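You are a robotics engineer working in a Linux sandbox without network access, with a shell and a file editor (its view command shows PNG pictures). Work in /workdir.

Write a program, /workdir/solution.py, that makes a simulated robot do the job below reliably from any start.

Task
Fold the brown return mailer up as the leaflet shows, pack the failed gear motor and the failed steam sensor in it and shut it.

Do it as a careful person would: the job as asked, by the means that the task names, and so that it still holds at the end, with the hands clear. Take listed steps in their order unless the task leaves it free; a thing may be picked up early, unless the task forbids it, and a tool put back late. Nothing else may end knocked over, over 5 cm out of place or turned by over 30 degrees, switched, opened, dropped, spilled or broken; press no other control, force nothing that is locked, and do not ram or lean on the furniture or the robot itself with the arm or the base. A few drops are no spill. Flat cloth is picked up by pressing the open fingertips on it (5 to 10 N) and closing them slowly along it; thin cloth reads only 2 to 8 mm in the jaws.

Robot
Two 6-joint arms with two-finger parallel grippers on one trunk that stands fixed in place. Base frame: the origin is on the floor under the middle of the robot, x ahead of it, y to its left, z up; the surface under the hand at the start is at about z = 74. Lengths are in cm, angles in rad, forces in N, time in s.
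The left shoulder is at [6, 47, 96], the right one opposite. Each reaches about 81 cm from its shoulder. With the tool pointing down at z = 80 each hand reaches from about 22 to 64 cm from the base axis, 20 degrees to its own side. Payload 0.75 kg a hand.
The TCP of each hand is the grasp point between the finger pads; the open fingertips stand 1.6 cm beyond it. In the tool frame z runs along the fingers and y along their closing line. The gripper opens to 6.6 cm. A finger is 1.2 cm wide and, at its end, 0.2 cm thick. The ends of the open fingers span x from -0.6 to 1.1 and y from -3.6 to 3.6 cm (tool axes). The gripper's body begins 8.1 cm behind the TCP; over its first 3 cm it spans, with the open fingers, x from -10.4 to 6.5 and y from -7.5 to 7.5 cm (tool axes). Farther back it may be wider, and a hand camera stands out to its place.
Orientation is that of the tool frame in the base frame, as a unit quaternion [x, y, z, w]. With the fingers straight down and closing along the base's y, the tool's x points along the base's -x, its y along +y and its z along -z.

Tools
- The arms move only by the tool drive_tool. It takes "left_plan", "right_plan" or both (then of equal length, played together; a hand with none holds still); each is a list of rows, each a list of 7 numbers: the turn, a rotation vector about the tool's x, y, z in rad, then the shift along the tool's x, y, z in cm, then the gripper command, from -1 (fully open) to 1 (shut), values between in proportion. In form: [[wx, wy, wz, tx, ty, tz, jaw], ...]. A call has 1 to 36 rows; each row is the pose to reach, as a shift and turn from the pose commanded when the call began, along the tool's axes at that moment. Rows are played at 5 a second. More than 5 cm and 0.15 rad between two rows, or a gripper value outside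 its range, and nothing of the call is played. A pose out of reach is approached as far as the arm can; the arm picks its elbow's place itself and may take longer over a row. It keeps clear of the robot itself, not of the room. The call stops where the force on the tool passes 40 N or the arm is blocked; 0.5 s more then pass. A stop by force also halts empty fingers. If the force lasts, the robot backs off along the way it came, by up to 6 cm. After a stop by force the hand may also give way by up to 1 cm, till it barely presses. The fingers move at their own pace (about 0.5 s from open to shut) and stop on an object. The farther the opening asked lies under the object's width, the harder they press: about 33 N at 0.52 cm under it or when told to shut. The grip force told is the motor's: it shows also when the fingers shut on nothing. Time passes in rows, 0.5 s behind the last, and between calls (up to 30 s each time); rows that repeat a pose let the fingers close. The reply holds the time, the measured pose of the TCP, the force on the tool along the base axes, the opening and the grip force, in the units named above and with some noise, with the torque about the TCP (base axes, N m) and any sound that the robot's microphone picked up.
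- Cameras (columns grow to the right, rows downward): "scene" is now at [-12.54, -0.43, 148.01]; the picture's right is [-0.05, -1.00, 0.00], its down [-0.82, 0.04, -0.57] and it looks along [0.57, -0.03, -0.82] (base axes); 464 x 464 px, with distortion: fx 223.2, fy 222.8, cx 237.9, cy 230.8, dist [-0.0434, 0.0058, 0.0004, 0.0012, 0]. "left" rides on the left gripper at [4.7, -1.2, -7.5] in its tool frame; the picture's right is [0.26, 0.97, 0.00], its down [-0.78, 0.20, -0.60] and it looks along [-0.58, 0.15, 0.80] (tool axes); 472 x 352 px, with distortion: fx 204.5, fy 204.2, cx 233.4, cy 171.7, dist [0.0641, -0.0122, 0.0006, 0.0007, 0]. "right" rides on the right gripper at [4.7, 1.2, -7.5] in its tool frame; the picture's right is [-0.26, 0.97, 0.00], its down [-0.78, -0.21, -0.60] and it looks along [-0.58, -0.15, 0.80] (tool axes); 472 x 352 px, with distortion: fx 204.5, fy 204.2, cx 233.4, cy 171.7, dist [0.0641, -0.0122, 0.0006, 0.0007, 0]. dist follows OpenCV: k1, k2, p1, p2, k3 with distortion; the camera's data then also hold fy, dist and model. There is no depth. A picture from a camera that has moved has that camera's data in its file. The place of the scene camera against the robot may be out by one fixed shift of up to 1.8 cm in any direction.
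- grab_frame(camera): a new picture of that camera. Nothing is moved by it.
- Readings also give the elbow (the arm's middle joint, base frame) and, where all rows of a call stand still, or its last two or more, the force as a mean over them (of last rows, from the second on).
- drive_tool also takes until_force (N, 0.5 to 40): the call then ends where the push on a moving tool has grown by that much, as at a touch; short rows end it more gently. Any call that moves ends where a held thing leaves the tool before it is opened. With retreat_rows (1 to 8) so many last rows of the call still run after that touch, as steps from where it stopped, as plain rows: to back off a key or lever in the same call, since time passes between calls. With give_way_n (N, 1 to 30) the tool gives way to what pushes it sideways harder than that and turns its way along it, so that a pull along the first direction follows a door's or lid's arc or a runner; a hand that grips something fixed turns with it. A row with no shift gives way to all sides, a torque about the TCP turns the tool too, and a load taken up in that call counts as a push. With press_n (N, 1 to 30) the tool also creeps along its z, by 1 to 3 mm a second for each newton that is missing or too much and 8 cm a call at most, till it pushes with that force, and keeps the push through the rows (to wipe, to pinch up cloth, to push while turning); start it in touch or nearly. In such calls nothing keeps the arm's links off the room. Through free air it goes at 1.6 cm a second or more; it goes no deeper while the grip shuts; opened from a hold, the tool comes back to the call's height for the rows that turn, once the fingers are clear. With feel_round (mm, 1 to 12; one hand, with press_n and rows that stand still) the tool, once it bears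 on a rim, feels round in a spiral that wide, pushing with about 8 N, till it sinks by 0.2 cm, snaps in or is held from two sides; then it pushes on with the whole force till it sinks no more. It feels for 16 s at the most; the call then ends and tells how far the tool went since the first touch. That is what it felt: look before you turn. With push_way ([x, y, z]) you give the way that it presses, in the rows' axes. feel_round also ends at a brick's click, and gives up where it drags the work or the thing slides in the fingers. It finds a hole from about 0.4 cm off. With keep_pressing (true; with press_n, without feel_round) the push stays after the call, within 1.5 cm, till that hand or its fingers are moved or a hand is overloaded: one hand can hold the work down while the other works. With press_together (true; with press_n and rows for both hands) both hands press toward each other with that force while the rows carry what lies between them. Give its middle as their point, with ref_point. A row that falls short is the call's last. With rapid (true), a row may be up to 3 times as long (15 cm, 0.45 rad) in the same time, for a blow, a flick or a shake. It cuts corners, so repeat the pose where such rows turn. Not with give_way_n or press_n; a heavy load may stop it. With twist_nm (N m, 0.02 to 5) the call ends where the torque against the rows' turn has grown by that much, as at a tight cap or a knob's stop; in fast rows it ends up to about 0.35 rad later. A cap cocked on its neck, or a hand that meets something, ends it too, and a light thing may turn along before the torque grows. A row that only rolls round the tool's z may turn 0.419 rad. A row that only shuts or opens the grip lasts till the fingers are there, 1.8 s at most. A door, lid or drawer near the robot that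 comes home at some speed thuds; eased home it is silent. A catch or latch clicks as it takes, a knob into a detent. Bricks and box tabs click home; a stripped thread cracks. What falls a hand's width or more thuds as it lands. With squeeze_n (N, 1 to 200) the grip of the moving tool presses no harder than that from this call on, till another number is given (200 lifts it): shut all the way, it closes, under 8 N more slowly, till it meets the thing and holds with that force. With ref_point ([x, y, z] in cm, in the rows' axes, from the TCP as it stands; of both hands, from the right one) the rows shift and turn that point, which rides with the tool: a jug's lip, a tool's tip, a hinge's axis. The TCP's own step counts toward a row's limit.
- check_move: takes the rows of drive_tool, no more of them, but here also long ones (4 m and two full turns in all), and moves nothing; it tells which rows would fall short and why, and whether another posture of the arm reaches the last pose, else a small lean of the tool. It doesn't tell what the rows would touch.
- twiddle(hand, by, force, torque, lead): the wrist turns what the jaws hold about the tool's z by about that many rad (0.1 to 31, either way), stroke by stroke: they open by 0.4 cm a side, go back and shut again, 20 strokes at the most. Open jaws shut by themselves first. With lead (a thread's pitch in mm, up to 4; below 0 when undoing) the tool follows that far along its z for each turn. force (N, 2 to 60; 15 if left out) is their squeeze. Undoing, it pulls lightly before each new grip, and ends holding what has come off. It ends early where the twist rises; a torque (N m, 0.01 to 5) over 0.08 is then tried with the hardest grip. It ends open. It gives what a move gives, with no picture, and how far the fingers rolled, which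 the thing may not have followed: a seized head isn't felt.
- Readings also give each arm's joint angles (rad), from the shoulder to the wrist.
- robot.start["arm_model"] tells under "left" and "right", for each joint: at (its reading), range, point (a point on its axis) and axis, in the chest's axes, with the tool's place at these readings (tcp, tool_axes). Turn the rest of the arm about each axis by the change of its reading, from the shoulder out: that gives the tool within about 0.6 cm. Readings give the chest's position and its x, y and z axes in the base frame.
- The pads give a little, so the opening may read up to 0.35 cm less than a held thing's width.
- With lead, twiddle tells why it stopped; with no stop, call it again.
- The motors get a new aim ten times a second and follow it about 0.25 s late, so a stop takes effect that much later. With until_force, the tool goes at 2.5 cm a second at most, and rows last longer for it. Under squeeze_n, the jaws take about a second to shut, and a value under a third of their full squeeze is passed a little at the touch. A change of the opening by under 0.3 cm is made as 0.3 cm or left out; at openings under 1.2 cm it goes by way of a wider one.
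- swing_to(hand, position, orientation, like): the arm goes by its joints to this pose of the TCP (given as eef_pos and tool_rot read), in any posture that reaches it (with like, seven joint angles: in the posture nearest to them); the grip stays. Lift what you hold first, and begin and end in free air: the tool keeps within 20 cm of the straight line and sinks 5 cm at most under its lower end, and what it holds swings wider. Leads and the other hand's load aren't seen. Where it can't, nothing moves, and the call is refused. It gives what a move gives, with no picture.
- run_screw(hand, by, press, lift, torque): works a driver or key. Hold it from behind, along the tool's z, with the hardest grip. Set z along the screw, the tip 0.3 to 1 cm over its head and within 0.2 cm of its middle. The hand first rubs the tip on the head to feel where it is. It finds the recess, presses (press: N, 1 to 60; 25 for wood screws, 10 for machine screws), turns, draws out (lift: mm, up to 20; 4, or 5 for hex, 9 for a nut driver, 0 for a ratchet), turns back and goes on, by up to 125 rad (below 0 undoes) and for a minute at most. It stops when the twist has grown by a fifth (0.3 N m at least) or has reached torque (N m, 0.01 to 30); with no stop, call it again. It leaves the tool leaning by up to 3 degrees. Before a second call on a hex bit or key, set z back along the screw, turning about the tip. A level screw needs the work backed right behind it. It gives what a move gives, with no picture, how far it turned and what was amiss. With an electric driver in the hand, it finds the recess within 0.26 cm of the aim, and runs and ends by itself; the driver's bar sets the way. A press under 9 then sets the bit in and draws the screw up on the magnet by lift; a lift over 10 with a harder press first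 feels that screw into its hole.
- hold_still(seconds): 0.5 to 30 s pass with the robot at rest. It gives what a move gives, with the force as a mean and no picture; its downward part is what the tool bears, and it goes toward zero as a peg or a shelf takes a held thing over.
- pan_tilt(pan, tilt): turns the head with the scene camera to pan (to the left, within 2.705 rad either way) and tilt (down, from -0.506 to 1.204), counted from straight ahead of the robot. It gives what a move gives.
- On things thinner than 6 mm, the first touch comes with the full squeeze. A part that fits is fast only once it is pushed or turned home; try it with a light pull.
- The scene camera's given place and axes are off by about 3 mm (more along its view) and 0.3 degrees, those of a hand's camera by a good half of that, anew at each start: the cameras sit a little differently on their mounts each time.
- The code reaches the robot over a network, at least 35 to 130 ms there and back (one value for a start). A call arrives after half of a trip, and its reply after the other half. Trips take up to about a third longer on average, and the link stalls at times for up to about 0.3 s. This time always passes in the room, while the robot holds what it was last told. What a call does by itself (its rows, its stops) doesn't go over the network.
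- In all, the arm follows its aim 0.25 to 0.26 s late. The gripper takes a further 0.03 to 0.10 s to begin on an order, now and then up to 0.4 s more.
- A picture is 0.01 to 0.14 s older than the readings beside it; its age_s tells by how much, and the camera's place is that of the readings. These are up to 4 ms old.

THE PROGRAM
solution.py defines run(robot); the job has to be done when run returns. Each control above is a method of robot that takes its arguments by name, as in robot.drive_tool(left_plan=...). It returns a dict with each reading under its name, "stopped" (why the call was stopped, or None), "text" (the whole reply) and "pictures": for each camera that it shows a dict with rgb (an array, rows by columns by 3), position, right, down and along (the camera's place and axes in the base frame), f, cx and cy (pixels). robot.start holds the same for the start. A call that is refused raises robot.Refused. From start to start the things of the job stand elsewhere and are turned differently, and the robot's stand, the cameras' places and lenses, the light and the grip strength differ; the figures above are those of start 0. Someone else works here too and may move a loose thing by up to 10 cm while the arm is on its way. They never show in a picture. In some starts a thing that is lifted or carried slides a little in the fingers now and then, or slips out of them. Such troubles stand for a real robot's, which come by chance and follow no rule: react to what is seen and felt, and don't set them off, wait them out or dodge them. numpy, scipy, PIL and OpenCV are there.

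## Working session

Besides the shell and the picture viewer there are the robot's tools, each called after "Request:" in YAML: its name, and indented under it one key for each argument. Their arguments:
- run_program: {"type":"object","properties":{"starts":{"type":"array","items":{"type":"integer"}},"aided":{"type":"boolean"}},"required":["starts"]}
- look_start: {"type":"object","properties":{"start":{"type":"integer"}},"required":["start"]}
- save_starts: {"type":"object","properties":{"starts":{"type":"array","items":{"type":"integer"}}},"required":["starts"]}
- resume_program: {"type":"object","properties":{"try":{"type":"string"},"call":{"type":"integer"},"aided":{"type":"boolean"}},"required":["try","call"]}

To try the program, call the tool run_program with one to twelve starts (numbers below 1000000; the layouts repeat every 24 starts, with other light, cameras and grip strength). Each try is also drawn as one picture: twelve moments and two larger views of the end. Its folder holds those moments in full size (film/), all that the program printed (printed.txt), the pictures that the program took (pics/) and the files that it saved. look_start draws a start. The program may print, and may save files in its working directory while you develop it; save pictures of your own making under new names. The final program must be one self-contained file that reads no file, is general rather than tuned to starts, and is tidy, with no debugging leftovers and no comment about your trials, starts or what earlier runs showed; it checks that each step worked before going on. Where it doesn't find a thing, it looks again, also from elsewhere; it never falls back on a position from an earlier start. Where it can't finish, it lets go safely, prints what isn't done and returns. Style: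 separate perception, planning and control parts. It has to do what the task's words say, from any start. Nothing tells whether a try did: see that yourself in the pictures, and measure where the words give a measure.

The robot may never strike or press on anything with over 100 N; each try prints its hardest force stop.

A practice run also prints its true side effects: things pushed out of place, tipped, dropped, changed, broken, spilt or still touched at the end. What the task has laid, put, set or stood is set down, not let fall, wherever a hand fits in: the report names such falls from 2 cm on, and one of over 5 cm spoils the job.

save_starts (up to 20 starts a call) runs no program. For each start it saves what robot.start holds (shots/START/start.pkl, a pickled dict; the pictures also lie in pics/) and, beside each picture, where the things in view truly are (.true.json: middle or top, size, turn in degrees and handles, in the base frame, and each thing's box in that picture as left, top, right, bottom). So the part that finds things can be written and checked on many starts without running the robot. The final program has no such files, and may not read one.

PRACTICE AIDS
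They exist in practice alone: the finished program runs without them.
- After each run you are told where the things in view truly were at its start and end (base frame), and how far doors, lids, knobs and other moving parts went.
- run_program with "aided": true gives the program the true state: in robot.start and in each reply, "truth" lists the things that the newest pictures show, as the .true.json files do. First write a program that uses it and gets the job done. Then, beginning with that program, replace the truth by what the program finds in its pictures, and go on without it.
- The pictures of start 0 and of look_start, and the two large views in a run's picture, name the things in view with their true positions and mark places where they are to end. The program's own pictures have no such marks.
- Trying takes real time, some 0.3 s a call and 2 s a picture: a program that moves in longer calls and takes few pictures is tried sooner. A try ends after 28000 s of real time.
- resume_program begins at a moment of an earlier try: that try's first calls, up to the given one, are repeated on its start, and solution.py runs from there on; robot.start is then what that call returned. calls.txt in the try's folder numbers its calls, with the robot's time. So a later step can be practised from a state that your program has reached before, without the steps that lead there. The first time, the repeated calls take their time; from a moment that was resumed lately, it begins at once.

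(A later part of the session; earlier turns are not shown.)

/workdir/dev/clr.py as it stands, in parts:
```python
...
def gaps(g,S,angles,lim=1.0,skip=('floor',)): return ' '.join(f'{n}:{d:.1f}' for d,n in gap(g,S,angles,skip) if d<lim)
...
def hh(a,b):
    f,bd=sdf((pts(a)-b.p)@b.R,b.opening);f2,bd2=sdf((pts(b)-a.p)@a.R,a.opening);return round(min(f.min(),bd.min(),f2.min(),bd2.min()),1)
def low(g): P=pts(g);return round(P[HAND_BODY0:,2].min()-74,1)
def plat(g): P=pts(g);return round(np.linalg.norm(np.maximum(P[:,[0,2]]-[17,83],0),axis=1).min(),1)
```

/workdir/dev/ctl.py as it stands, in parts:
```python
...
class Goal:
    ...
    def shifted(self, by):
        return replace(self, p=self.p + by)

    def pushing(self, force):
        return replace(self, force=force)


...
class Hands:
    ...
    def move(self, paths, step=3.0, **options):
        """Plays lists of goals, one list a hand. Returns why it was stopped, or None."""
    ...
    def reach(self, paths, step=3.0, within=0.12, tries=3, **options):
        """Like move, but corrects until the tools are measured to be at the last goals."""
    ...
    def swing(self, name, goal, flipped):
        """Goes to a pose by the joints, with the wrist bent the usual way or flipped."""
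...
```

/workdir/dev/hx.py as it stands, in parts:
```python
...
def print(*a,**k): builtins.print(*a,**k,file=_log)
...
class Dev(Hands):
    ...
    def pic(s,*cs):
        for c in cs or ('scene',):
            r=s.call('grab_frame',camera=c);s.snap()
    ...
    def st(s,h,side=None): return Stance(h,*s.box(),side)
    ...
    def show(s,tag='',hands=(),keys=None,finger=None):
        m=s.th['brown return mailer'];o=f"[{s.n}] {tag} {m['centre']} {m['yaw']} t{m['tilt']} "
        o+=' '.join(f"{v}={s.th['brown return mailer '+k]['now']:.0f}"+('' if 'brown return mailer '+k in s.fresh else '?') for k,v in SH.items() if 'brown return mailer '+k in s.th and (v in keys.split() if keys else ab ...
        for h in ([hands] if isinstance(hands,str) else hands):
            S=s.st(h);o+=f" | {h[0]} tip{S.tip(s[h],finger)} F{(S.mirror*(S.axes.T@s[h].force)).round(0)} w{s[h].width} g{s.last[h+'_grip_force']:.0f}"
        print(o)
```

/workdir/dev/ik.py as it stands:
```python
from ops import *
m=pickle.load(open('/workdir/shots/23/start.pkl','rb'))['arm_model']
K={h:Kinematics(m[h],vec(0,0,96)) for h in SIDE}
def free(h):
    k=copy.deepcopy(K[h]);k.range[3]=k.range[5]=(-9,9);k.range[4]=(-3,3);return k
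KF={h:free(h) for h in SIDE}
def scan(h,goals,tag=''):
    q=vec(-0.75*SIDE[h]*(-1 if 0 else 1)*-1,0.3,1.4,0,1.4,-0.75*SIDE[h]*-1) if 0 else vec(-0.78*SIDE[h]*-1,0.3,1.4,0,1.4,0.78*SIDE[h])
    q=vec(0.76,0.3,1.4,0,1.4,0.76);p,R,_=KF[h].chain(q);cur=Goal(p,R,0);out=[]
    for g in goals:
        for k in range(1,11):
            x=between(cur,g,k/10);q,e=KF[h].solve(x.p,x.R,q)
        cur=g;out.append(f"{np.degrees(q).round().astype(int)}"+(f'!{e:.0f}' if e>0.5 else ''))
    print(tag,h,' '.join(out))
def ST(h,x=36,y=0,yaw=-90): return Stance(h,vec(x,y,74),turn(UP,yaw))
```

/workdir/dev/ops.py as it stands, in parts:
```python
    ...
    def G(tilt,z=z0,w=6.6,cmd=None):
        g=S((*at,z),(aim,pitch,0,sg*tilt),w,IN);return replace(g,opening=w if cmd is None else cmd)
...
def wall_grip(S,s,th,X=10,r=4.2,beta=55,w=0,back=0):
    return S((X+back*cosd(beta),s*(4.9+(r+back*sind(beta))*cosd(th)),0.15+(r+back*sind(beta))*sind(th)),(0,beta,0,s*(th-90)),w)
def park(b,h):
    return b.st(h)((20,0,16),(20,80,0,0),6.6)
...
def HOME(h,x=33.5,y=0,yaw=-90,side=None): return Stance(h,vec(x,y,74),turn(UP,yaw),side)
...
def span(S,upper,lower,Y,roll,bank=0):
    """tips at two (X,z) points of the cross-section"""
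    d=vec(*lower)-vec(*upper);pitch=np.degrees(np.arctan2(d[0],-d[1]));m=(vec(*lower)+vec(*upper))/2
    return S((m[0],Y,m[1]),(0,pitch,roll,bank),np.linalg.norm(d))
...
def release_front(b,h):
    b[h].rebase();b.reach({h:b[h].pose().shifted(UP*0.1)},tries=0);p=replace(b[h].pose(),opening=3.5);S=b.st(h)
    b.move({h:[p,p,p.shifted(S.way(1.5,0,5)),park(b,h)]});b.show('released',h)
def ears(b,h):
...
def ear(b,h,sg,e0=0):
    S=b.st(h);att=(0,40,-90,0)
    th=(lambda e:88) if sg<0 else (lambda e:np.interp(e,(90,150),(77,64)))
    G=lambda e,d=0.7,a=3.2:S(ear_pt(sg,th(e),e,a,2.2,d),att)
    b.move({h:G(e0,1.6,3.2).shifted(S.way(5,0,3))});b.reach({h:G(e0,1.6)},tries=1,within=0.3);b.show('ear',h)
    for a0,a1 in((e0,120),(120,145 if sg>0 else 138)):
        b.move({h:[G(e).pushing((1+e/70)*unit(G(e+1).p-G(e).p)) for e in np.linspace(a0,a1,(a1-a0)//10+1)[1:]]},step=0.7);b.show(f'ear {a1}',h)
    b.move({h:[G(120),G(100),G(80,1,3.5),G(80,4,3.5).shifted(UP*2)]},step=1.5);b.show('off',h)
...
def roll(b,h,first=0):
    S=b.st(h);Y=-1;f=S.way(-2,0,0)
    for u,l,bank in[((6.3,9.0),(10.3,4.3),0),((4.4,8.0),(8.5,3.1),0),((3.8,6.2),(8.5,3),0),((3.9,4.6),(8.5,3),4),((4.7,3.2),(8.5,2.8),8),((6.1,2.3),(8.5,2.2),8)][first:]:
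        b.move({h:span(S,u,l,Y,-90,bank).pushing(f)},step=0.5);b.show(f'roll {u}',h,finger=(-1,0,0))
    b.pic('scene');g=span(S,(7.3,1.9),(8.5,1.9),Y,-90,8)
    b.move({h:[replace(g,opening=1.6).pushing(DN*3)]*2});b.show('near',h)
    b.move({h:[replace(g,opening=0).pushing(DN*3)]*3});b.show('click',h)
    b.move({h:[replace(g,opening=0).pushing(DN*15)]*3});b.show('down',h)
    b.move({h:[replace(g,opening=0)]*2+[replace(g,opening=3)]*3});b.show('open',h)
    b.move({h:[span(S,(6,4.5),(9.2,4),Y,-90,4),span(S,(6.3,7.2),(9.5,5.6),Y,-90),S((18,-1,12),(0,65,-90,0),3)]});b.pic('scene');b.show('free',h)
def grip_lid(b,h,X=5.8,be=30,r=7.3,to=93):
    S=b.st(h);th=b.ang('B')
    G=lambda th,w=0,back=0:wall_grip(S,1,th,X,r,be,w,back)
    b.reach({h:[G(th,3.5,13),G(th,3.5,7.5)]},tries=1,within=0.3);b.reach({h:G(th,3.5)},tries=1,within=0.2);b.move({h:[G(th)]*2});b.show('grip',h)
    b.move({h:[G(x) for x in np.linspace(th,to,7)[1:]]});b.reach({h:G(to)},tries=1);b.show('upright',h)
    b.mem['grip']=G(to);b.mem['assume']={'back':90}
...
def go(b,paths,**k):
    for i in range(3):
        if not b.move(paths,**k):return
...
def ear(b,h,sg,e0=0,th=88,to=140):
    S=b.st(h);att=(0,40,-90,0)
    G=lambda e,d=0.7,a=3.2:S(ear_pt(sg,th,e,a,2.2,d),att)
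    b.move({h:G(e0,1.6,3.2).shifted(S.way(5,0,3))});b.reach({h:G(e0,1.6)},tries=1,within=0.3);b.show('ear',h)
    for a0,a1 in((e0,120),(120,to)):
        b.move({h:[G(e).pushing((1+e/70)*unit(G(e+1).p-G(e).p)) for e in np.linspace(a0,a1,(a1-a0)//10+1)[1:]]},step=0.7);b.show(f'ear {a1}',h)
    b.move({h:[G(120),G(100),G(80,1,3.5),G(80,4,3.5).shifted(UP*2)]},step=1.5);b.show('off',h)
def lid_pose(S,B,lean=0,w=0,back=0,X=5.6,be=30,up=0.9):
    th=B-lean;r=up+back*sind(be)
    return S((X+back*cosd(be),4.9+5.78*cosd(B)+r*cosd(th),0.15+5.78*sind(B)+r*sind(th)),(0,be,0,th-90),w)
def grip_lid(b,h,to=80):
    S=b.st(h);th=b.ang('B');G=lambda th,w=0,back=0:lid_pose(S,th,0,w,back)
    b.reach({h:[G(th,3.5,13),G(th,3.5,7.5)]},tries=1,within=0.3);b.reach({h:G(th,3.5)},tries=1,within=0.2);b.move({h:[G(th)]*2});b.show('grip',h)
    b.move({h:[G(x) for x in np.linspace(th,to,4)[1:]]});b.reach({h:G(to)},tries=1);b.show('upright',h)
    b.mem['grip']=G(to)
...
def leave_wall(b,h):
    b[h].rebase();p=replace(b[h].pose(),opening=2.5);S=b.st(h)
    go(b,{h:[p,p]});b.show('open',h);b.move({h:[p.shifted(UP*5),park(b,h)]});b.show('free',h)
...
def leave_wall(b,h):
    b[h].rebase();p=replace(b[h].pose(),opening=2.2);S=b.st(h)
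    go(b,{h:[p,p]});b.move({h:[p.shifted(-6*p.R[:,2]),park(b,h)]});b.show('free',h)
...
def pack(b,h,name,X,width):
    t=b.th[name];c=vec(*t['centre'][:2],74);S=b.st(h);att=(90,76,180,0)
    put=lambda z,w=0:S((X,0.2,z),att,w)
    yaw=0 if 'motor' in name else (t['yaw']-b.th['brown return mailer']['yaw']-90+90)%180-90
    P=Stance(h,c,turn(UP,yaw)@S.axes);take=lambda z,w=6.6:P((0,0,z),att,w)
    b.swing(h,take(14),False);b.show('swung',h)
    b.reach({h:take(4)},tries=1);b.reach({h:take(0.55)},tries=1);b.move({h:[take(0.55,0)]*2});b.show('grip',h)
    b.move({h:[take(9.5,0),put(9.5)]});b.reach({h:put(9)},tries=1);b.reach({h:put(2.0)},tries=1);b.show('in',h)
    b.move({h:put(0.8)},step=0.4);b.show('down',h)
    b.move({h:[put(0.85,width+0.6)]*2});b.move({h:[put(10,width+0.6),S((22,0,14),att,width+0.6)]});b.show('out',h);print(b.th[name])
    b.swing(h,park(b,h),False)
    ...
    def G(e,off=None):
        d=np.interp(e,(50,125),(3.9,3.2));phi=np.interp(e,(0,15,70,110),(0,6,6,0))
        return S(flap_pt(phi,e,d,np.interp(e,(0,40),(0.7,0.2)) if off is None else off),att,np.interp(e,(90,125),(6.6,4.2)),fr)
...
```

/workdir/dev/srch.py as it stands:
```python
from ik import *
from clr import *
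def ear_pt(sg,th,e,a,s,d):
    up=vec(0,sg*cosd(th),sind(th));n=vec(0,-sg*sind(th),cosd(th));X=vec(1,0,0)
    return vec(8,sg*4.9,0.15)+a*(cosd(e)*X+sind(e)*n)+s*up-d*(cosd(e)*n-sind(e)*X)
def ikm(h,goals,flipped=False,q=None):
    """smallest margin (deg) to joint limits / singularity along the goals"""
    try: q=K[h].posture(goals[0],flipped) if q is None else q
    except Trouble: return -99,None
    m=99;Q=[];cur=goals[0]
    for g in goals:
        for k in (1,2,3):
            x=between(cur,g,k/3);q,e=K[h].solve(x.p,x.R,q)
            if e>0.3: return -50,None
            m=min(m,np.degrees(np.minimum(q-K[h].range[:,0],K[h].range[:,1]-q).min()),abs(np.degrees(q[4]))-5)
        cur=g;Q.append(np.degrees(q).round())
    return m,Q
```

```bash
cd /workdir; cat >> dev/ops.py <<'EOF'
def carry(b,h,G,home):
    b.move({h:b[h].goal.shifted(UP*0.5)});b.reach({h:G.shifted(UP*0.5)},tries=1,within=0.2)
    if hx.DRY:b.th['brown return mailer'].update(centre=list(home.origin),yaw=np.degrees(np.arctan2(home.axes[1,0],home.axes[0,0])))
def grip_front(b,h,home=None,X=2.2,be=55,r=3.9,to=84):
    S=b.st(h);th=85;G=lambda th,w=0,back=0:wall_grip(S,-1,th,X,r,be,w,back)
    b.reach({h:[G(th,3.5,10),G(th,3.5,3.5)]},tries=1,within=0.3);b.reach({h:G(th,3.5)},tries=1,within=0.2);b.move({h:[G(th)]*2});b.show('grip',h)
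    if home is not None:S=home;carry(b,h,G(th),home)
    b.reach({h:G(to)},tries=1);b.mem['grip']=G(to);b.move({h:G(to).pushing(DN*12)});b.show('upright',h)
def release(b,h):
    g=b.mem['grip'];b.move({h:g});p=replace(g,opening=3)
    b.move({h:[p,p,p.shifted(-7*p.R[:,2]+UP*2),park(b,h)]});b.show('released',h)
def side_ears(b,h,yaw):
    o=OTHER[h]
    grip_front(b,o,HOME(o,39,0,yaw));ear(b,h,-1,84);b.move({h:park(b,h)});release(b,o)
    grip_lid(b,o,84);ear(b,h,1,84);b.move({h:park(b,h)});b.pic('scene',h)
def raise_side(b,h,Y=-1,lift=3.5):
    o=OTHER[h];S=b.st(h);G=lambda x,z,p=40:S((x,Y,z),(0,p,-90,0));g=b.mem['grip']
    b.move({h:G(23,6,46),o:g.shifted(UP*lift)});b.reach({o:g.shifted(UP*lift)},tries=1);b.show('lifted',o)
    b.reach({h:G(22,1.4,46)},tries=1);b.move({h:G(19.0,1.3,46)},step=0.5);b.show('under',h);b.pic('scene',h)
    b.move({h:G(18.3,2.6,42),o:g},step=0.5);b.move({o:g.pushing(DN*7)});b.show('down',o)
    b.move({h:[G(x,z) for x,z in((17.2,4.5),(14.8,7.2),(11.8,8.8),(8.5,9.2))]},step=1);b.show(f'up',h)
def roll(b,h,Y=-1.5):
    S=b.st(h);f=S.way(-2,0,0)
    for u,l,bank in[((6.3,9),(10.3,4.3),0),((4.4,8),(8.5,3.2),0),((4.1,6.2),(8.5,3.2),0),((4.3,4.3),(8.5,3.0),6),((5.0,3.3),(8.5,3.0),13),((6.2,2.9),(8.5,2.9),16)]:
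        go(b,{h:span(S,u,l,Y,-90,bank).pushing(f)},step=0.5);b.show(f'roll {u}',h,finger=(-1,0,0))
    for w,z in((1.9,2.9),(1.55,2.9),(1.25,2.9),(1.25,2.4),(1.25,2.0),(0.9,1.7),(0.9,1.4)):
        b.move({h:[span(S,(8.5-w,z),(8.5,z),Y,-90,16).pushing(DN*2)]*2},step=0.5);b.show(f'close {w} {z}',h,finger=(-1,0,0))
        if 'click' in b.last['text']:break
    leave_wall(b,h)
def side_wall(b,h):
    o=OTHER[h];home=HOME(o,36,0,-90);G=lid_pose(home,88,10);carry(b,o,G,home);b.reach({o:G},tries=1);b.mem['grip']=G;b.show('home',o)
    raise_side(b,h);roll(b,h);b.mem['grip']=lid_pose(home,88,0)
EOF
cat > solution.py <<'EOF'
import sys; sys.path.insert(0,'/workdir/dev')
from ops import *
def run(robot):
    b=Dev(robot,23);b.mem['assume']={}
    b.move({L:b[L].goal.shifted(vec(0,6,8))});b.swing(L,park(b,L),False)
    side_ears(b,L,-102);release(b,R_);side_ears(b,R_,-78)
    side_wall(b,R_);release(b,L);grip_lid(b,R_);side_wall(b,L);release(b,R_);b.pic('scene',L,R_)
EOF
W= dev/pre 067 57; grep -n -A12 "^def roll\|1.55" runs/061_start23/solution.py | head -30
```

```text
   swing left [ 18.   9. 148. -69. -51.  31.] [ 51.  -1. 121.  -1.  50.  -3.] box [28. 20. 88.] [40. 24. 91.]
time 294.2999999999995
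6:    for w,z in((1.9,2.9),(1.55,2.9),(1.25,2.9),(1.25,2.4),(1.25,2.0),(0.9,1.7),(0.9,1.4)):
7-        go(b,{h:[span(S,(8.5-w,z),(8.5,z),Y,-90,16).pushing(DN*2)]*2},step=0.2);b.show(f'w {w}',h,finger=(-1,0,0))
8-    b.pic('scene',h)
9-    g=span(S,(6.5,1.7),(9,1.7),Y,-90,16)
10-    go(b,{h:[g]*3});b.show('open',h)
11-    b.pic('scene',h)
```

Request:
resume_program:
  try: "067_start23"
  call: 57
  aided: true

```text
start 23: the program ran to its end; ended at 333 s after 146 calls; force stops 0; side effects: none; picture: runs/069_start23/film.png
truly, at the start (base frame, cm): brown return mailer middle [35.1, -1.9, 74.1], turned -82.0 degrees; failed gear motor middle [39.5, 29.3, 74.9], turned -104.0 degrees; brown return mailer inside top [35.5, -1.9, 74.3], turned -82.0 degrees; failed steam sensor middle [30.6, -28.9, 74.9], turned -89.0 degrees; brown return mailer right inner wall middle [37.6, -19.4, 74.1], turned to -0.0 degrees (shut 90.0, open 0.0); brown return mailer right wall top middle [37.2, -16.2, 74.1], turned to -0.0 degrees (shut 90.0, open 0.0); brown return mailer right outer wall middle [36.7, -13.0, 74.1], turned to -0.0 degrees (shut 90.0, open 0.0); brown return mailer right front ear middle [29.0, -13.0, 74.1], turned to -0.0 degrees (shut 90.0, open 0.0); brown return mailer right back ear middle [44.1, -10.8, 74.1], turned to 0.0 degrees (shut 90.0, open 0.0); brown return mailer left inner wall middle [32.6, 15.5, 74.1], turned to -0.0 degrees (shut 90.0, open 0.0); brown return mailer left wall top middle [33.0, 12.4, 74.1], turned to -0.0 degrees (shut 90.0, open 0.0); brown return mailer left outer wall middle [33.5, 9.2, 74.1], turned to -0.0 degrees (shut 90.0, open 0.0); brown return mailer left front ear middle [26.1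, 7.0, 74.1], turned to -0.0 degrees (shut 90.0, open 0.0); brown return mailer left back ear middle [41.2, 9.2, 74.1], turned to 0.0 degrees (shut 90.0, open 0.0); brown return mailer right lid wing middle [51.7, -8.9, 74.1], turned to 0.0 degrees (shut 90.0, open 0.0); brown return mailer front wall middle [27.4, -3.0, 74.1], turned to 0.0 degrees (shut 90.0, open 0.0)
truly, at the end (base frame, cm): brown return mailer middle [34.8, 0.2, 74.1], turned -96.0 degrees; failed gear motor middle [41.2, 23.9, 74.9], turned -108.0 degrees; brown return mailer inside top [35.2, 0.2, 74.3], turned -96.0 degrees; failed steam sensor middle [30.1, -29.6, 74.9], turned -84.0 degrees; brown return mailer right lid wing middle [40.4, -9.7, 84.6], turned to 0.2 degrees (shut 90.0, open 0.0); brown return mailer left wall top middle [36.1, 12.1, 79.0], turned to 39.4 degrees (shut 90.0, open 0.0); brown return mailer right wall top middle [33.6, -11.9, 78.9], turned to 37.4 degrees (shut 90.0, open 0.0); brown return mailer left lid wing middle [42.4, 8.8, 84.6], turned to 0.3 degrees (shut 90.0, open 0.0); brown return mailer left inner wall middle [35.8, 9.5, 80.5], turned to 66.3 degrees (shut 90.0, open 0.0); brown return mailer right inner wall middle [33.8, -9.4, 80.4], turned to 68.8 degrees (shut 90.0, open 0.0); brown return mailer left outer wall middle [35.9, 10.3, 76.4], turned to 51.0 degrees (shut 90.0, open 0.0); brown return mailer right outer wall middle [33.8, -10.0, 76.3], turned to 48.6 degrees (shut 90.0, open 0.0); brown return mailer left front ear middle [32.6, 8.6, 77.1], turned to 86.8 degrees (shut 90.0, open 0.0); brown return mailer right back ear middle [37.2, -8.2, 77.2], turned to 87.4 degrees (shut 90.0, open 0.0); brown return mailer left back ear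 middle [38.9, 8.0, 77.2], turned to 86.5 degrees (shut 90.0, open 0.0); brown return mailer right front ear middle [30.9, -7.4, 77.1], turned to 89.4 degrees (shut 90.0, open 0.0)
truly, parts that move: brown return mailer right inner wall turns from 90 (shut) to 0 (open) degrees: -0 at the start, -0 to 119.8 on the way, 68.8 at the end; brown return mailer right wall top turns from 90 (shut) to 0 (open) degrees: -0 at the start, -0.1 to 73.9 on the way, 37.4 at the end; brown return mailer right outer wall turns from 90 (shut) to 0 (open) degrees: -0 at the start, -0 to 91.5 on the way, 48.6 at the end; brown return mailer right front ear turns from 90 (shut) to 0 (open) degrees: -0 at the start, -11.8 to 165.2 on the way, 89.4 at the end; brown return mailer right back ear turns from 90 (shut) to 0 (open) degrees: 0 at the start, -8 to 168 on the way, 87.4 at the end; brown return mailer left inner wall turns from 90 (shut) to 0 (open) degrees: -0 at the start, -0 to 116.5 on the way, 66.3 at the end; brown return mailer left wall top turns from 90 (shut) to 0 (open) degrees: -0 at the start, -0 to 74.4 on the way, 39.4 at the end; brown return mailer left outer wall turns from 90 (shut) to 0 (open) degrees: -0 at the start, -0 to 91.9 on the way, 51 at the end
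```

```bash
cd /workdir; dev/lg
```

```text
/workdir/runs/069_start23
snap (120.6, (32.22, 17.25, 80.42), (40.71, -17.88, 92.47)) (120.6, (32.22, 17.25, 80.42), (40.71, -17.88, 92.47)) 57
[64] grip [33.9, 0.6, 74.2] -73.0 t0 F=86 B=84 lfe=-12 rfe=-12 lbe=3? rbe=-8 | r tip[ 2.23 -5.2   4.01] F[ 3. -6.  2.] w0.22 g33
[69] upright [39.0, 0.2, 74.2] -101.0 t0 F=83 B=82 lfe=-12 rfe=-12 lbe=3 rbe=-8 | r tip[ 2.25 -5.3   3.98] F[-0.  1. 16.] w0.22 g33
[71] ear [39.0, 0.2, 74.2] -101.0 t0 F=83 B=82 lfe=-8 rfe=-12 lbe=3 rbe=-8 | l tip[10.96 -7.04  3.35] F[0. 1. 3.] w4.29 g0
[72] swept [39.0, 0.2, 74.2] -101.0 t0 F=83 B=82 lfe=62 rfe=-12 lbe=3 rbe=-8 | l tip[ 9.69 -2.67  3.82] F[ 3. -5.  4.] w4.29 g0
[73] swept [39.0, 0.2, 74.2] -101.0 t0 F=83 B=82 lfe=138 rfe=-12 lbe=3 rbe=-8 | l tip[ 5.98 -3.23  3.66] F[ 3. -4.  4.] w3.29 g0
[74] pinched [38.9, 0.3, 74.2] -100.0 t0 F=83 B=82 lfe=159 rfe=-12 lbe=2 rbe=-8 | l tip[ 6.2  -6.5   3.01] F[-2.  6. -6.] w4.25 g1
[75] off [38.9, 0.3, 74.2] -100.0 t0 F=83 B=82 lfe=87 rfe=-12 lbe=2 rbe=-8 | l tip[13.68 -7.32  8.13] F[-1.  6. -5.] w5.07 g0
[78] released [38.9, 0.3, 74.1] -100.0 t0 F=83? B=82? lfe=87 rfe=-12 lbe=2 rbe=-8 | r tip[19.98 -0.03 16.14] F[-1. -0. -4.] w6.59 g0
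[83] grip [39.0, 0.3, 74.1] -100.0 t0 F=83 B=80 L=2 lfe=87? rfe=-12 lbe=2 rbe=-8 | r tip[5.56 5.94 6.83] F[ 4. -3.  3.] w0.18 g32
[85] upright [39.1, 0.3, 74.2] -101.0 t0 F=83 B=86 lfe=87? rfe=-12 lbe=2 rbe=-8 | r tip[5.55 5.32 6.9 ] F[-7.  5.  8.] w0.18 g33
[86] ear [39.1, 0.3, 74.2] -101.0 t0 F=83? B=86 L=-1 lfe=87? rfe=-12 lbe=2 rbe=-8 | l tip[10.81  7.06  3.25] F[ 2. -8.  4.] w4.18 g0
[87] swept [38.7, 0.2, 74.2] -99.0 t0 F=83? B=87 L=-1 lfe=87 rfe=-12 lbe=54 rbe=-8 | l tip[9.72 3.19 3.23] F[-1.  9. -6.] w4.18 g0
[88] swept [38.9, 0.2, 74.2] -100.0 t0 F=83? B=87 L=-1 lfe=87 rfe=-12 lbe=129 rbe=-8 | l tip[6.29 2.87 3.86] F[ 2. -5.  3.] w3.33 g0
[89] pinched [39.2, 0.3, 74.2] -102.0 t0 F=83? B=86 lfe=87 rfe=-12 lbe=165 rbe=-8 | l tip[5.49 6.52 3.23] F[ 2. -9.  4.] w4.22 g0
[90] off [39.1, 0.2, 74.2] -102.0 t0 F=83? B=86 lfe=87? rfe=-12 lbe=89 rbe=-8 | l tip[13.98  7.13  7.9 ] F[-2. 10. -5.] w5.03 g0
[95] released [39.0, 0.2, 74.1] -101.0 t0 F=83? B=85? lfe=87 rfe=-12 lbe=89 rbe=-8 | r tip[20.17 -0.31 15.86] F[-0. -0. -5.] w6.59 g0
[98] grip [39.1, 0.2, 74.2] -101.0 t0 F=84 B=84 lfe=87 rfe=-12 lbe=89 rbe=-8? | l tip[ 2.08 -5.25  4.  ] F[ 3. -4.  2.] w0.22 g33
[103] upright [39.0, 0.2, 74.2] -78.0 t0 F=84 B=82 lfe=87 rfe=-12 lbe=89 rbe=-8 | l tip[ 2.13 -5.32  3.96] F[10. -2. 20.] w0.22 g33
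[104] ear [39.0, 0.2, 74.2] -78.0 t0 F=84 B=82 lfe=87 rfe=-12 lbe=89 rbe=-8? | r tip[10.78 -7.25  3.3 ] F[ 2. -4.  4.] w4.14 g0
[105] swept [39.0, 0.2, 74.2] -78.0 t0 F=84 B=82 lfe=87 rfe=64 lbe=89 rbe=-8 | r tip[ 9.55 -2.71  3.72] F[ 2. -5.  3.] w4.14 g0
[106] swept [39.0, 0.2, 74.2] -78.0 t0 F=84 B=82 lfe=87 rfe=145 lbe=89 rbe=-8 | r tip[ 5.76 -3.4   3.68] F[ 4. -4.  3.] w3.29 g0
[107] pinched [38.9, 0.0, 74.2] -79.0 t0 F=83 B=82 lfe=87 rfe=165 lbe=89 rbe=-8 | r tip[ 5.81 -6.59  2.87] F[-2.  7. -6.] w4.22 g0
[108] off [38.9, 0.0, 74.2] -79.0 t0 F=83 B=82 lfe=87 rfe=90 lbe=89 rbe=-8? | r tip[13.4  -7.12  8.08] F[-2.  6. -5.] w5.03 g0
[111] released [38.9, 0.0, 74.1] -79.0 t0 F=84? B=82? lfe=87 rfe=90 lbe=89 rbe=-8 | l tip[19.72 -0.1  15.84] F[-1. -0. -4.] w6.59 g0
[116] grip [38.9, 0.0, 74.2] -79.0 t0 F=84 B=81 lfe=87 rfe=90? lbe=89 rbe=-8? | l tip[5.41 5.95 6.79] F[ 4. -3.  3.] w0.18 g33
[119] upright [38.7, 0.2, 74.2] -80.0 t0 F=84 B=87 L=-3 lfe=87 rfe=90? lbe=89 rbe=-8? | l tip[5.48 5.28 6.85] F[-6.  3.  8.] w0.18 g33
[121] ear [38.6, 0.3, 74.2] -81.0 t0 F=84? B=87 L=-3 lfe=87 rfe=90? lbe=89 rbe=-8 | r tip[11.11  7.48  3.32] F[ 2. -9.  4.] w4.22 g0
[122] swept [38.3, 0.4, 74.2] -82.0 t0 F=84? B=87 L=-3 lfe=87 rfe=90 lbe=89 rbe=45 | r tip[10.07  3.45  3.32] F[ 0.  9. -6.] w4.22 g0
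[123] swept [38.5, 0.4, 74.2] -82.0 t0 F=84? B=87 L=-3 lfe=87 rfe=90 lbe=89 rbe=132 | r tip[6.55 3.29 4.05] F[ 5. -7.  4.] w3.29 g0
[124] pinched [38.8, 0.3, 74.2] -79.0 t0 F=84? B=86 L=-1 lfe=87 rfe=90 lbe=89 rbe=168 | r tip[5.67 6.71 3.28] F[  2. -10.   4.] w4.25 g0
[125] off [38.7, 0.4, 74.2] -80.0 t0 F=84? B=85 lfe=87 rfe=90? lbe=89 rbe=90 | r tip[14.17  7.63  7.75] F[-1.  9. -6.] w5.03 g0
[133] home [33.7, -0.4, 74.2] -92.0 t1 F=84 B=75 L=2 lfe=87 rfe=90? lbe=89 rbe=90 | l tip[5.62 6.53 6.67] F[-0. -4.  4.] w0.18 g33
[136] lifted [35.3, 0.1, 77.6] -90.0 t3 F=84? B=75 lfe=87 rfe=90? lbe=89 rbe=90? | l tip[ 5.49  6.21 10.42] F[-4.  5. -6.] w0.18 g33
[139] under [35.3, 0.2, 77.6] -90.0 t3 F=84? B=75 lfe=87 rfe=89 lbe=89 rbe=90? | r tip[19.62 -3.04  1.28] F[ 3. -3.  3.] w0.0 g26
[143] down [35.2, 0.5, 74.7] -91.0 t6 F=84? B=83 lfe=87 rfe=89 lbe=89 rbe=90? ro=10 rt=5 ri=5 | l tip[5.49 6.32 6.69] F[1. 0. 7.] w0.18 g33
[144] up [35.1, 0.5, 74.2] -91.0 t0 F=84? B=76 L=2 lfe=87 rfe=89 lbe=89 rbe=90 ro=76 rt=16 ri=6 | r tip[ 9.55 -2.31  8.98] F[ 5. -4.  2.] w0.0 g25
[145] roll (6.3, 9) [35.1, 0.5, 74.1] -91.0 t0 F=84? B=76 L=2 lfe=87 rfe=91 lbe=89 rbe=91 ro=90 rt=27 ri=12 | r tip[ 5.91 -1.65  9.15] F[ 4. -5.  6.] w6.22 g1
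[146] roll (4.4, 8) [35.1, 0.5, 74.2] -91.0 t0 F=83 B=76 L=2 lfe=87? rfe=102 lbe=89 rbe=96 ro=92 rt=55 ri=11 | r tip[ 4.38 -1.48  7.83] F[ 5. -4.  4.] w6.18 g0
[147] roll (4.1, 6.2) [35.1, 0.6, 74.1] -91.0 t0 F=83 B=76 L=2 lfe=87? rfe=98 lbe=89 rbe=98 ro=91 rt=70 ri=21 | r tip[ 4.08 -1.38  6.25] F[ 2. -1.  0.] w5.37 g0
[148] roll (4.3, 4.3) [35.1, 0.6, 74.1] -92.0 t0 F=83 B=76 L=2 lfe=87? rfe=99 lbe=89 rbe=100 ro=91 rt=74 ri=46 | r tip[ 4.23 -1.37  4.46] F[ 7. -4.  5.] w4.4 g1
[149] roll (5.0, 3.3) [35.1, 0.6, 74.1] -92.0 t0 F=83 B=76 L=2 lfe=87 rfe=95 lbe=89 rbe=97 ro=91 rt=70 ri=70 | r tip[ 4.86 -1.27  3.39] F[ 6. -2.  3.] w3.51 g1
[150] roll (6.2, 2.9) [35.1, 0.7, 74.1] -92.0 t0 F=83 B=76 L=2 lfe=87 rfe=95 lbe=89 rbe=95 ro=91 rt=67 ri=92 | r tip[ 6.16 -1.16  3.07] F[ 5. -2.  2.] w2.18 g2
[151] close 1.9 2.9 [35.1, 0.7, 74.1] -92.0 t0 F=83 B=76 L=2 lfe=87 rfe=90 lbe=89 rbe=90 ro=89 rt=65 ri=102 | r tip[ 6.61 -1.24  2.83] F[-5.  1.  1.] w2.0 g1
[152] close 1.55 2.9 [35.1, 0.7, 74.2] -92.0 t0 F=83 B=76 L=2 lfe=87 rfe=89 lbe=89 rbe=89 ro=89 rt=65 ri=107 | r tip[ 6.97 -1.3   2.63] F[-10.   5.  -2.] w1.63 g1
  !! 153 ['stopped in row 2 (right hand): the held thing left the tool; the commanded pose is now the measured one']
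[153] close 1.25 2.9 [35.1, 0.6, 74.2] -92.0 t0 F=83 B=76 L=2 lfe=87 rfe=89 lbe=89 rbe=90 ro=90 rt=63 ri=111 | r tip[ 7.18 -1.29  2.6 ] F[ 0. -0.  0.] w1.22 g4
[154] close 1.25 2.4 [35.1, 0.6, 74.1] -92.0 t0 F=83 B=76 L=2 lfe=87 rfe=89 lbe=89 rbe=90 ro=90 rt=63 ri=112 | r tip[ 7.22 -1.29  2.51] F[-6.  3.  5.] w1.22 g4
[155] close 1.25 2.0 [35.1, 0.6, 74.1] -91.0 t0 F=83 B=77 L=2 lfe=87 rfe=90 lbe=89 rbe=90 ro=90 rt=62 ri=113 | r tip[ 7.21 -1.44  2.14] F[-1.  1.  7.] w1.22 g4
  !! 156 ['stopped in row 2 (right hand): the held thing left the tool; the commanded pose is now the measured one']
[156] close 0.9 1.7 [35.0, 0.4, 74.2] -91.0 t0 F=83 B=77 L=2 lfe=87 rfe=90 lbe=89 rbe=90 ro=90 rt=59 ri=120 | r tip[ 7.47 -1.54  1.31] F[ 3. -1.  1.] w0.96 g3
[157] close 0.9 1.4 [35.1, 0.4, 74.2] -91.0 t0 F=83 B=77 L=2 lfe=87 rfe=90 lbe=89 rbe=90 ro=90 rt=59 ri=120 | r tip[ 7.49 -1.62  1.29] F[-8.  5. -1.] w0.96 g3
[159] free [35.1, 0.2, 74.2] -91.0 t0 F=83 B=78 lfe=87 rfe=90? lbe=89 rbe=90? ro=90? rt=37 ri=117? | r tip[19.98 -0.26 15.79] F[-1.  0. -4.] w6.55 g0
[161] released [35.2, 0.2, 74.1] -90.0 t0 F=83? B=80? L=6? lfe=87 rfe=90 lbe=89 rbe=87 ro=51 rt=37 ri=69 | l tip[20.13  0.14 15.82] F[-0.  0. -5.] w6.55 g0
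[164] grip [35.2, 0.2, 74.2] -90.0 t0 F=83 B=78 L=3 lfe=87? rfe=90 lbe=88 rbe=87 ro=52 rt=37 ri=69 | r tip[5.61 6.2  6.68] F[ 3. -4.  5.] w0.18 g33
[167] upright [35.0, 0.1, 74.1] -92.0 t0 F=83 B=82 L=6 lfe=87? rfe=90 lbe=88 rbe=87 ro=51 rt=37 ri=70 | r tip[5.56 5.69 6.75] F[-2.  4.  9.] w0.18 g33
[172] home [35.0, 0.3, 74.3] -92.0 t1 F=83 B=77 L=1 lfe=87? rfe=90 lbe=88 rbe=87 ro=51 rt=37 ri=69 | r tip[5.66 6.35 6.68] F[ 3. -5.  6.] w0.18 g33
[174] lifted [35.2, 0.2, 77.6] -91.0 t3 F=83? B=76 lfe=87? rfe=90 lbe=88? rbe=87 ro=51 rt=37 ri=69 | r tip[ 5.69  6.12 10.25] F[ 0. -0. -4.] w0.18 g33
[177] under [35.5, 0.0, 77.7] -91.0 t4 F=83? B=76 lfe=87? rfe=90 lbe=88? rbe=87 ro=51 rt=37 ri=69 | l tip[19.57 -0.88  1.2 ] F[ 4. -3.  5.] w0.0 g25
[181] down [35.4, -0.1, 74.3] -91.0 t1 F=83? B=79 lfe=87 rfe=90 lbe=88? rbe=87 lo=13 lt=7 li=6 ro=51 rt=37 ri=69 | r tip[5.65 6.18 6.67] F[2. 0. 7.] w0.18 g34
[182] up [35.4, -0.2, 74.2] -91.0 t0 F=83? B=78 lfe=87 rfe=90? lbe=88 rbe=87 lo=78 lt=15 li=6 ro=51? rt=37 ri=69 | l tip[ 9.26 -1.25  9.  ] F[ 3. -4.  2.] w0.0 g25
[183] roll (6.3, 9) [35.3, -0.2, 74.1] -91.0 t0 F=83? B=78 lfe=90 rfe=90? lbe=90 rbe=87 lo=90 lt=25 li=12 ro=51 rt=37 ri=69 | l tip[ 6.09 -1.39  9.2 ] F[ 4. -2.  7.] w6.18 g1
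[184] roll (4.4, 8) [35.3, -0.2, 74.1] -91.0 t0 F=83? B=78 L=1 lfe=104 rfe=90? lbe=98 rbe=87 lo=92 lt=52 li=12 ro=51 rt=37 ri=69 | l tip[ 4.46 -1.38  7.97] F[ 6. -3.  3.] w6.14 g0
[185] roll (4.1, 6.2) [35.3, -0.2, 74.1] -91.0 t0 F=83 B=78 L=1 lfe=102 rfe=90? lbe=98 rbe=87 lo=92 lt=70 li=20 ro=51? rt=37 ri=69 | l tip[ 3.93 -1.41  6.23] F[ 2. -1. -1.] w5.37 g1
[186] roll (4.3, 4.3) [35.3, -0.2, 74.1] -91.0 t0 F=83 B=78 lfe=98 rfe=90? lbe=98 rbe=87 lo=91 lt=74 li=47 ro=51? rt=37 ri=69 | l tip[ 4.21 -1.43  4.44] F[ 6. -4.  4.] w4.25 g1
[187] roll (5.0, 3.3) [35.3, -0.2, 74.1] -91.0 t0 F=83 B=78 lfe=97 rfe=90? lbe=98 rbe=87 lo=91 lt=74 li=66 ro=51? rt=37 ri=69 | l tip[ 4.87 -1.35  3.46] F[ 7. -4.  5.] w3.44 g2
  !! 188 ['stopped in row 2 (left hand): the held thing left the tool; the commanded pose is now the measured one']
[189] roll (6.2, 2.9) [35.3, -0.3, 74.1] -91.0 t0 F=83 B=78 lfe=90 rfe=90? lbe=93 rbe=87 lo=90 lt=71 li=89 ro=51? rt=37 ri=69 | l tip[ 6.19 -1.34  2.99] F[-4.  4.  2.] w2.22 g1
[190] close 1.9 2.9 [35.3, -0.3, 74.2] -90.0 t0 F=83 B=78 lfe=89 rfe=90? lbe=89 rbe=87 lo=89 lt=70 li=97 ro=51? rt=37 ri=69 | l tip[ 6.64 -1.25  2.8 ] F[-7.  3. -2.] w1.96 g1
[191] close 1.55 2.9 [35.3, -0.3, 74.1] -91.0 t0 F=83 B=78 lfe=89 rfe=90? lbe=89 rbe=87 lo=89 lt=70 li=103 ro=51? rt=37 ri=69 | l tip[ 7.07 -1.38  2.73] F[-9.  4. -2.] w1.37 g2
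[192] close 1.25 2.9 [35.3, -0.2, 74.1] -91.0 t0 F=83? B=78 lfe=89 rfe=90? lbe=90 rbe=87 lo=90 lt=70 li=107 ro=51 rt=37 ri=69 | l tip[ 7.19 -1.39  2.73] F[-9.  5. -2.] w1.15 g2
[193] close 1.25 2.4 [35.3, -0.2, 74.1] -91.0 t0 F=83 B=78 lfe=89 rfe=90? lbe=90 rbe=87 lo=90 lt=69 li=108 ro=51? rt=37 ri=69 | l tip[ 7.23 -1.44  2.41] F[-3.  1.  5.] w1.15 g1
[194] close 1.25 2.0 [35.3, -0.2, 74.1] -91.0 t0 F=83 B=78 lfe=89 rfe=90? lbe=90 rbe=87 lo=90 lt=68 li=110 ro=51? rt=37 ri=69 | l tip[ 7.25 -1.48  1.86] F[-3.  1.  4.] w1.15 g1
[195] close 0.9 1.7 [35.3, -0.1, 74.2] -91.0 t0 F=83 B=78 lfe=90 rfe=90? lbe=90 rbe=87 lo=90 lt=64 li=116 ro=51? rt=37 ri=69 | l tip[ 7.37 -1.54  1.46] F[-4.  1.  3.] w0.96 g1
[196] close 0.9 1.4 [35.3, -0.1, 74.2] -91.0 t0 F=83 B=78 lfe=90 rfe=90? lbe=90 rbe=87 lo=90 lt=63 li=116 ro=51? rt=37 ri=69 | l tip[ 7.45 -1.6   1.2 ] F[-3.  1.  4.] w0.96 g1
[198] free [35.3, 0.0, 74.2] -91.0 t0 F=83 B=78 lfe=89? rfe=89 lbe=89? rbe=87 lo=90? lt=40 li=112? ro=51 rt=37 ri=68 | l tip[20.01 -0.17 15.87] F[-0.  1. -5.] w6.59 g0
[200] released [34.8, 0.2, 74.1] -96.0 t0 F=83? B=80? L=7? lfe=87 rfe=89 lbe=86 rbe=87 lo=51 lt=39 li=66 ro=49 rt=37 ri=69 | r tip[20.07  1.94 15.85] F[-0.  1. -4.] w6.59 g0
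```

```bash
cd /workdir; cat > tmp/s1.py <<'EOF'
import sys;sys.path.insert(0,'/workdir/dev')
from srch import *
from ops import *
import itertools
out=[]
def path(S,roll,Y,banks):
    G=lambda x,z,p=40:S((x,Y,z),(0,p,roll,0))
    P=[G(23,6,46),G(22,1.4,46),G(19,1.3,46),G(14.8,7.2),G(8.5,9.2)]
    for (u,l),bank in zip([((6.3,9),(10.3,4.3)),((4.4,8),(8.5,3.2)),((4.1,6.2),(8.5,3.2)),((4.3,4.3),(8.5,3.0)),((5.0,3.3),(8.5,3.0)),((6.2,2.9),(8.5,2.9)),((7.6,1.5),(8.5,1.5))],banks):P.append(span(S,u,l,Y,roll,bank))
    return P
for x,y,yaw,(roll,fl) in itertools.product((35,38),(0,),(-100,-90,-80,-70),((90,False),(90,True),(-90,False))):
    S=HOME(R_,x,y,yaw)
    P=path(S,roll,-0.8,(6,6,6,8,10,10,10));m,Q=ikm(R_,P,fl)
    m2,_=ikm(L,[lid_pose(HOME(L,x,y,yaw),88)])
    out.append((round(m),round(m2),x,y,yaw,roll,fl,min(plat(g) for g in P),min(low(g) for g in P),None if Q is None else (Q[1],Q[4],Q[-1])))
for o in sorted(out,key=lambda o:-o[0]):print(*o)
S=HOME(R_,36);A={'front':86,'back':88,'right front ear':90,'right back ear':90,'left front ear':90,'left back ear':90}
for g,(o,t,i) in zip(path(S,90,-0.8,(6,6,6,8,10,10,10))[4:],[(76,16,6),(90,27,12),(90,55,11),(90,70,21),(90,75,46),(90,80,70),(90,85,85),(90,88,90)]):
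    print(gaps(g,S,{**A,'right outer':o,'right top':t,'right inner':i},1.5),hh(g,lid_pose(HOME(L,36),88)))
EOF
cd tmp; time python s1.py
```

```text
29 18 35 0 -70 -90 False 11.7 2.6 (array([ 16.,  41., 101.,  55.,  57., -43.]), array([ 32.,  34.,  99.,  64.,  56., -31.]), array([54., 39., 90., -8., 43., 40.]))
27 33 38 0 -80 -90 False 13.3 2.6 (array([ 15.,  37., 110.,  64.,  50., -46.]), array([ 32.,  32., 104.,  71.,  49., -30.]), array([53., 41., 86., -9., 46., 49.]))
25 24 38 0 -70 -90 False 14.7 2.6 (array([ 15.,  45.,  93.,  53.,  60., -40.]), array([ 30.,  37.,  92.,  62.,  59., -28.]), array([51., 42., 84., -7., 46., 36.]))
24 30 35 0 -80 -90 False 10.3 2.6 (array([ 17.,  35., 117.,  69.,  48., -50.]), array([ 34.,  28., 110.,  75.,  46., -33.]), array([ 56.,  38.,  92., -10.,  44.,  53.]))
19 28 38 0 -90 -90 False 12.1 2.6 (array([ 18.,  32., 125.,  82.,  42., -55.]), array([ 35.,  27., 113.,  83.,  39., -34.]), array([ 55.,  40.,  87., -11.,  47.,  62.]))
16 31 35 0 -90 -90 False 9.2 2.6 (array([ 20.,  29., 131.,  88.,  41., -61.]), array([ 38.,  24., 119.,  89.,  37., -38.]), array([ 58.,  38.,  92., -12.,  45.,  66.]))
10 23 38 0 -100 -90 False 8.4 2.6 (array([ 23.,  27., 137., 107.,  37., -69.]), array([ 40.,  23., 121., 100.,  30., -41.]), array([ 57.,  40.,  87., -12.,  49.,  74.]))
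7 26 35 0 -100 -90 False 5.4 2.6 (array([ 26.,  26., 143., 115.,  38., -75.]), array([ 43.,  21., 126., 108.,  29., -46.]), array([ 60.,  38.,  92., -13.,  47.,  78.]))
-50 26 35 0 -100 90 False 1.0 2.6 None
-50 26 35 0 -100 90 True 1.0 2.6 None
-50 31 35 0 -90 90 False 4.9 2.6 None
-50 31 35 0 -90 90 True 4.9 2.6 None
-50 30 35 0 -80 90 False 6.1 2.6 None
-50 30 35 0 -80 90 True 6.1 2.6 None
-50 18 35 0 -70 90 False 7.6 2.6 None
-50 18 35 0 -70 90 True 7.6 2.6 None
-50 23 38 0 -100 90 False 3.9 2.6 None
-50 23 38 0 -100 90 True 3.9 2.6 None
-50 28 38 0 -90 90 False 7.8 2.6 None
-50 28 38 0 -90 90 True 7.8 2.6 None
-50 33 38 0 -80 90 False 9.0 2.6 None
-50 33 38 0 -80 90 True 9.0 2.6 None
-50 24 38 0 -70 90 False 10.6 2.6 None
-50 24 38 0 -70 90 True 10.6 2.6 None
right inner/f:-0.4 10.8
right inner/f:-0.0 right outer/f:1.3 right back ear/f:1.5 right front ear/f:1.5 8.9
right outer/f:-0.0 right inner/f:0.0 right front ear/f:0.2 right back ear/f:0.2 right wing/B:0.3 7.8
right inner/f:-0.1 right outer/f:-0.0 right wing/B:0.2 right front ear/f:0.2 right back ear/f:0.3 right top/f:1.5 7.1
right inner/f:-0.0 right outer/f:0.0 right front ear/f:0.3 right back ear/f:0.3 right wing/B:0.6 lid/B:0.8 right top/f:0.9 flap/B:1.5 6.4
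right outer/f:0.0 right front ear/f:0.3 right back ear/f:0.3 right top/f:0.4 right inner/f:0.6 right wing/B:1.1 lid/B:1.1 5.8
right outer/f:0.0 right top/f:0.2 right front ear/f:0.3 right back ear/f:0.3 right inner/f:0.6 lid/B:1.1 right wing/B:1.1 6.1
right inner/f:-0.2 right outer/f:0.0 right top/f:0.2 right back ear/f:0.2 right front ear/f:0.2 lid/B:1.0 right wing/B:1.0 front/f:1.1 5.5
real	0m1.537s
user	0m1.632s
sys	0m0.052s
```

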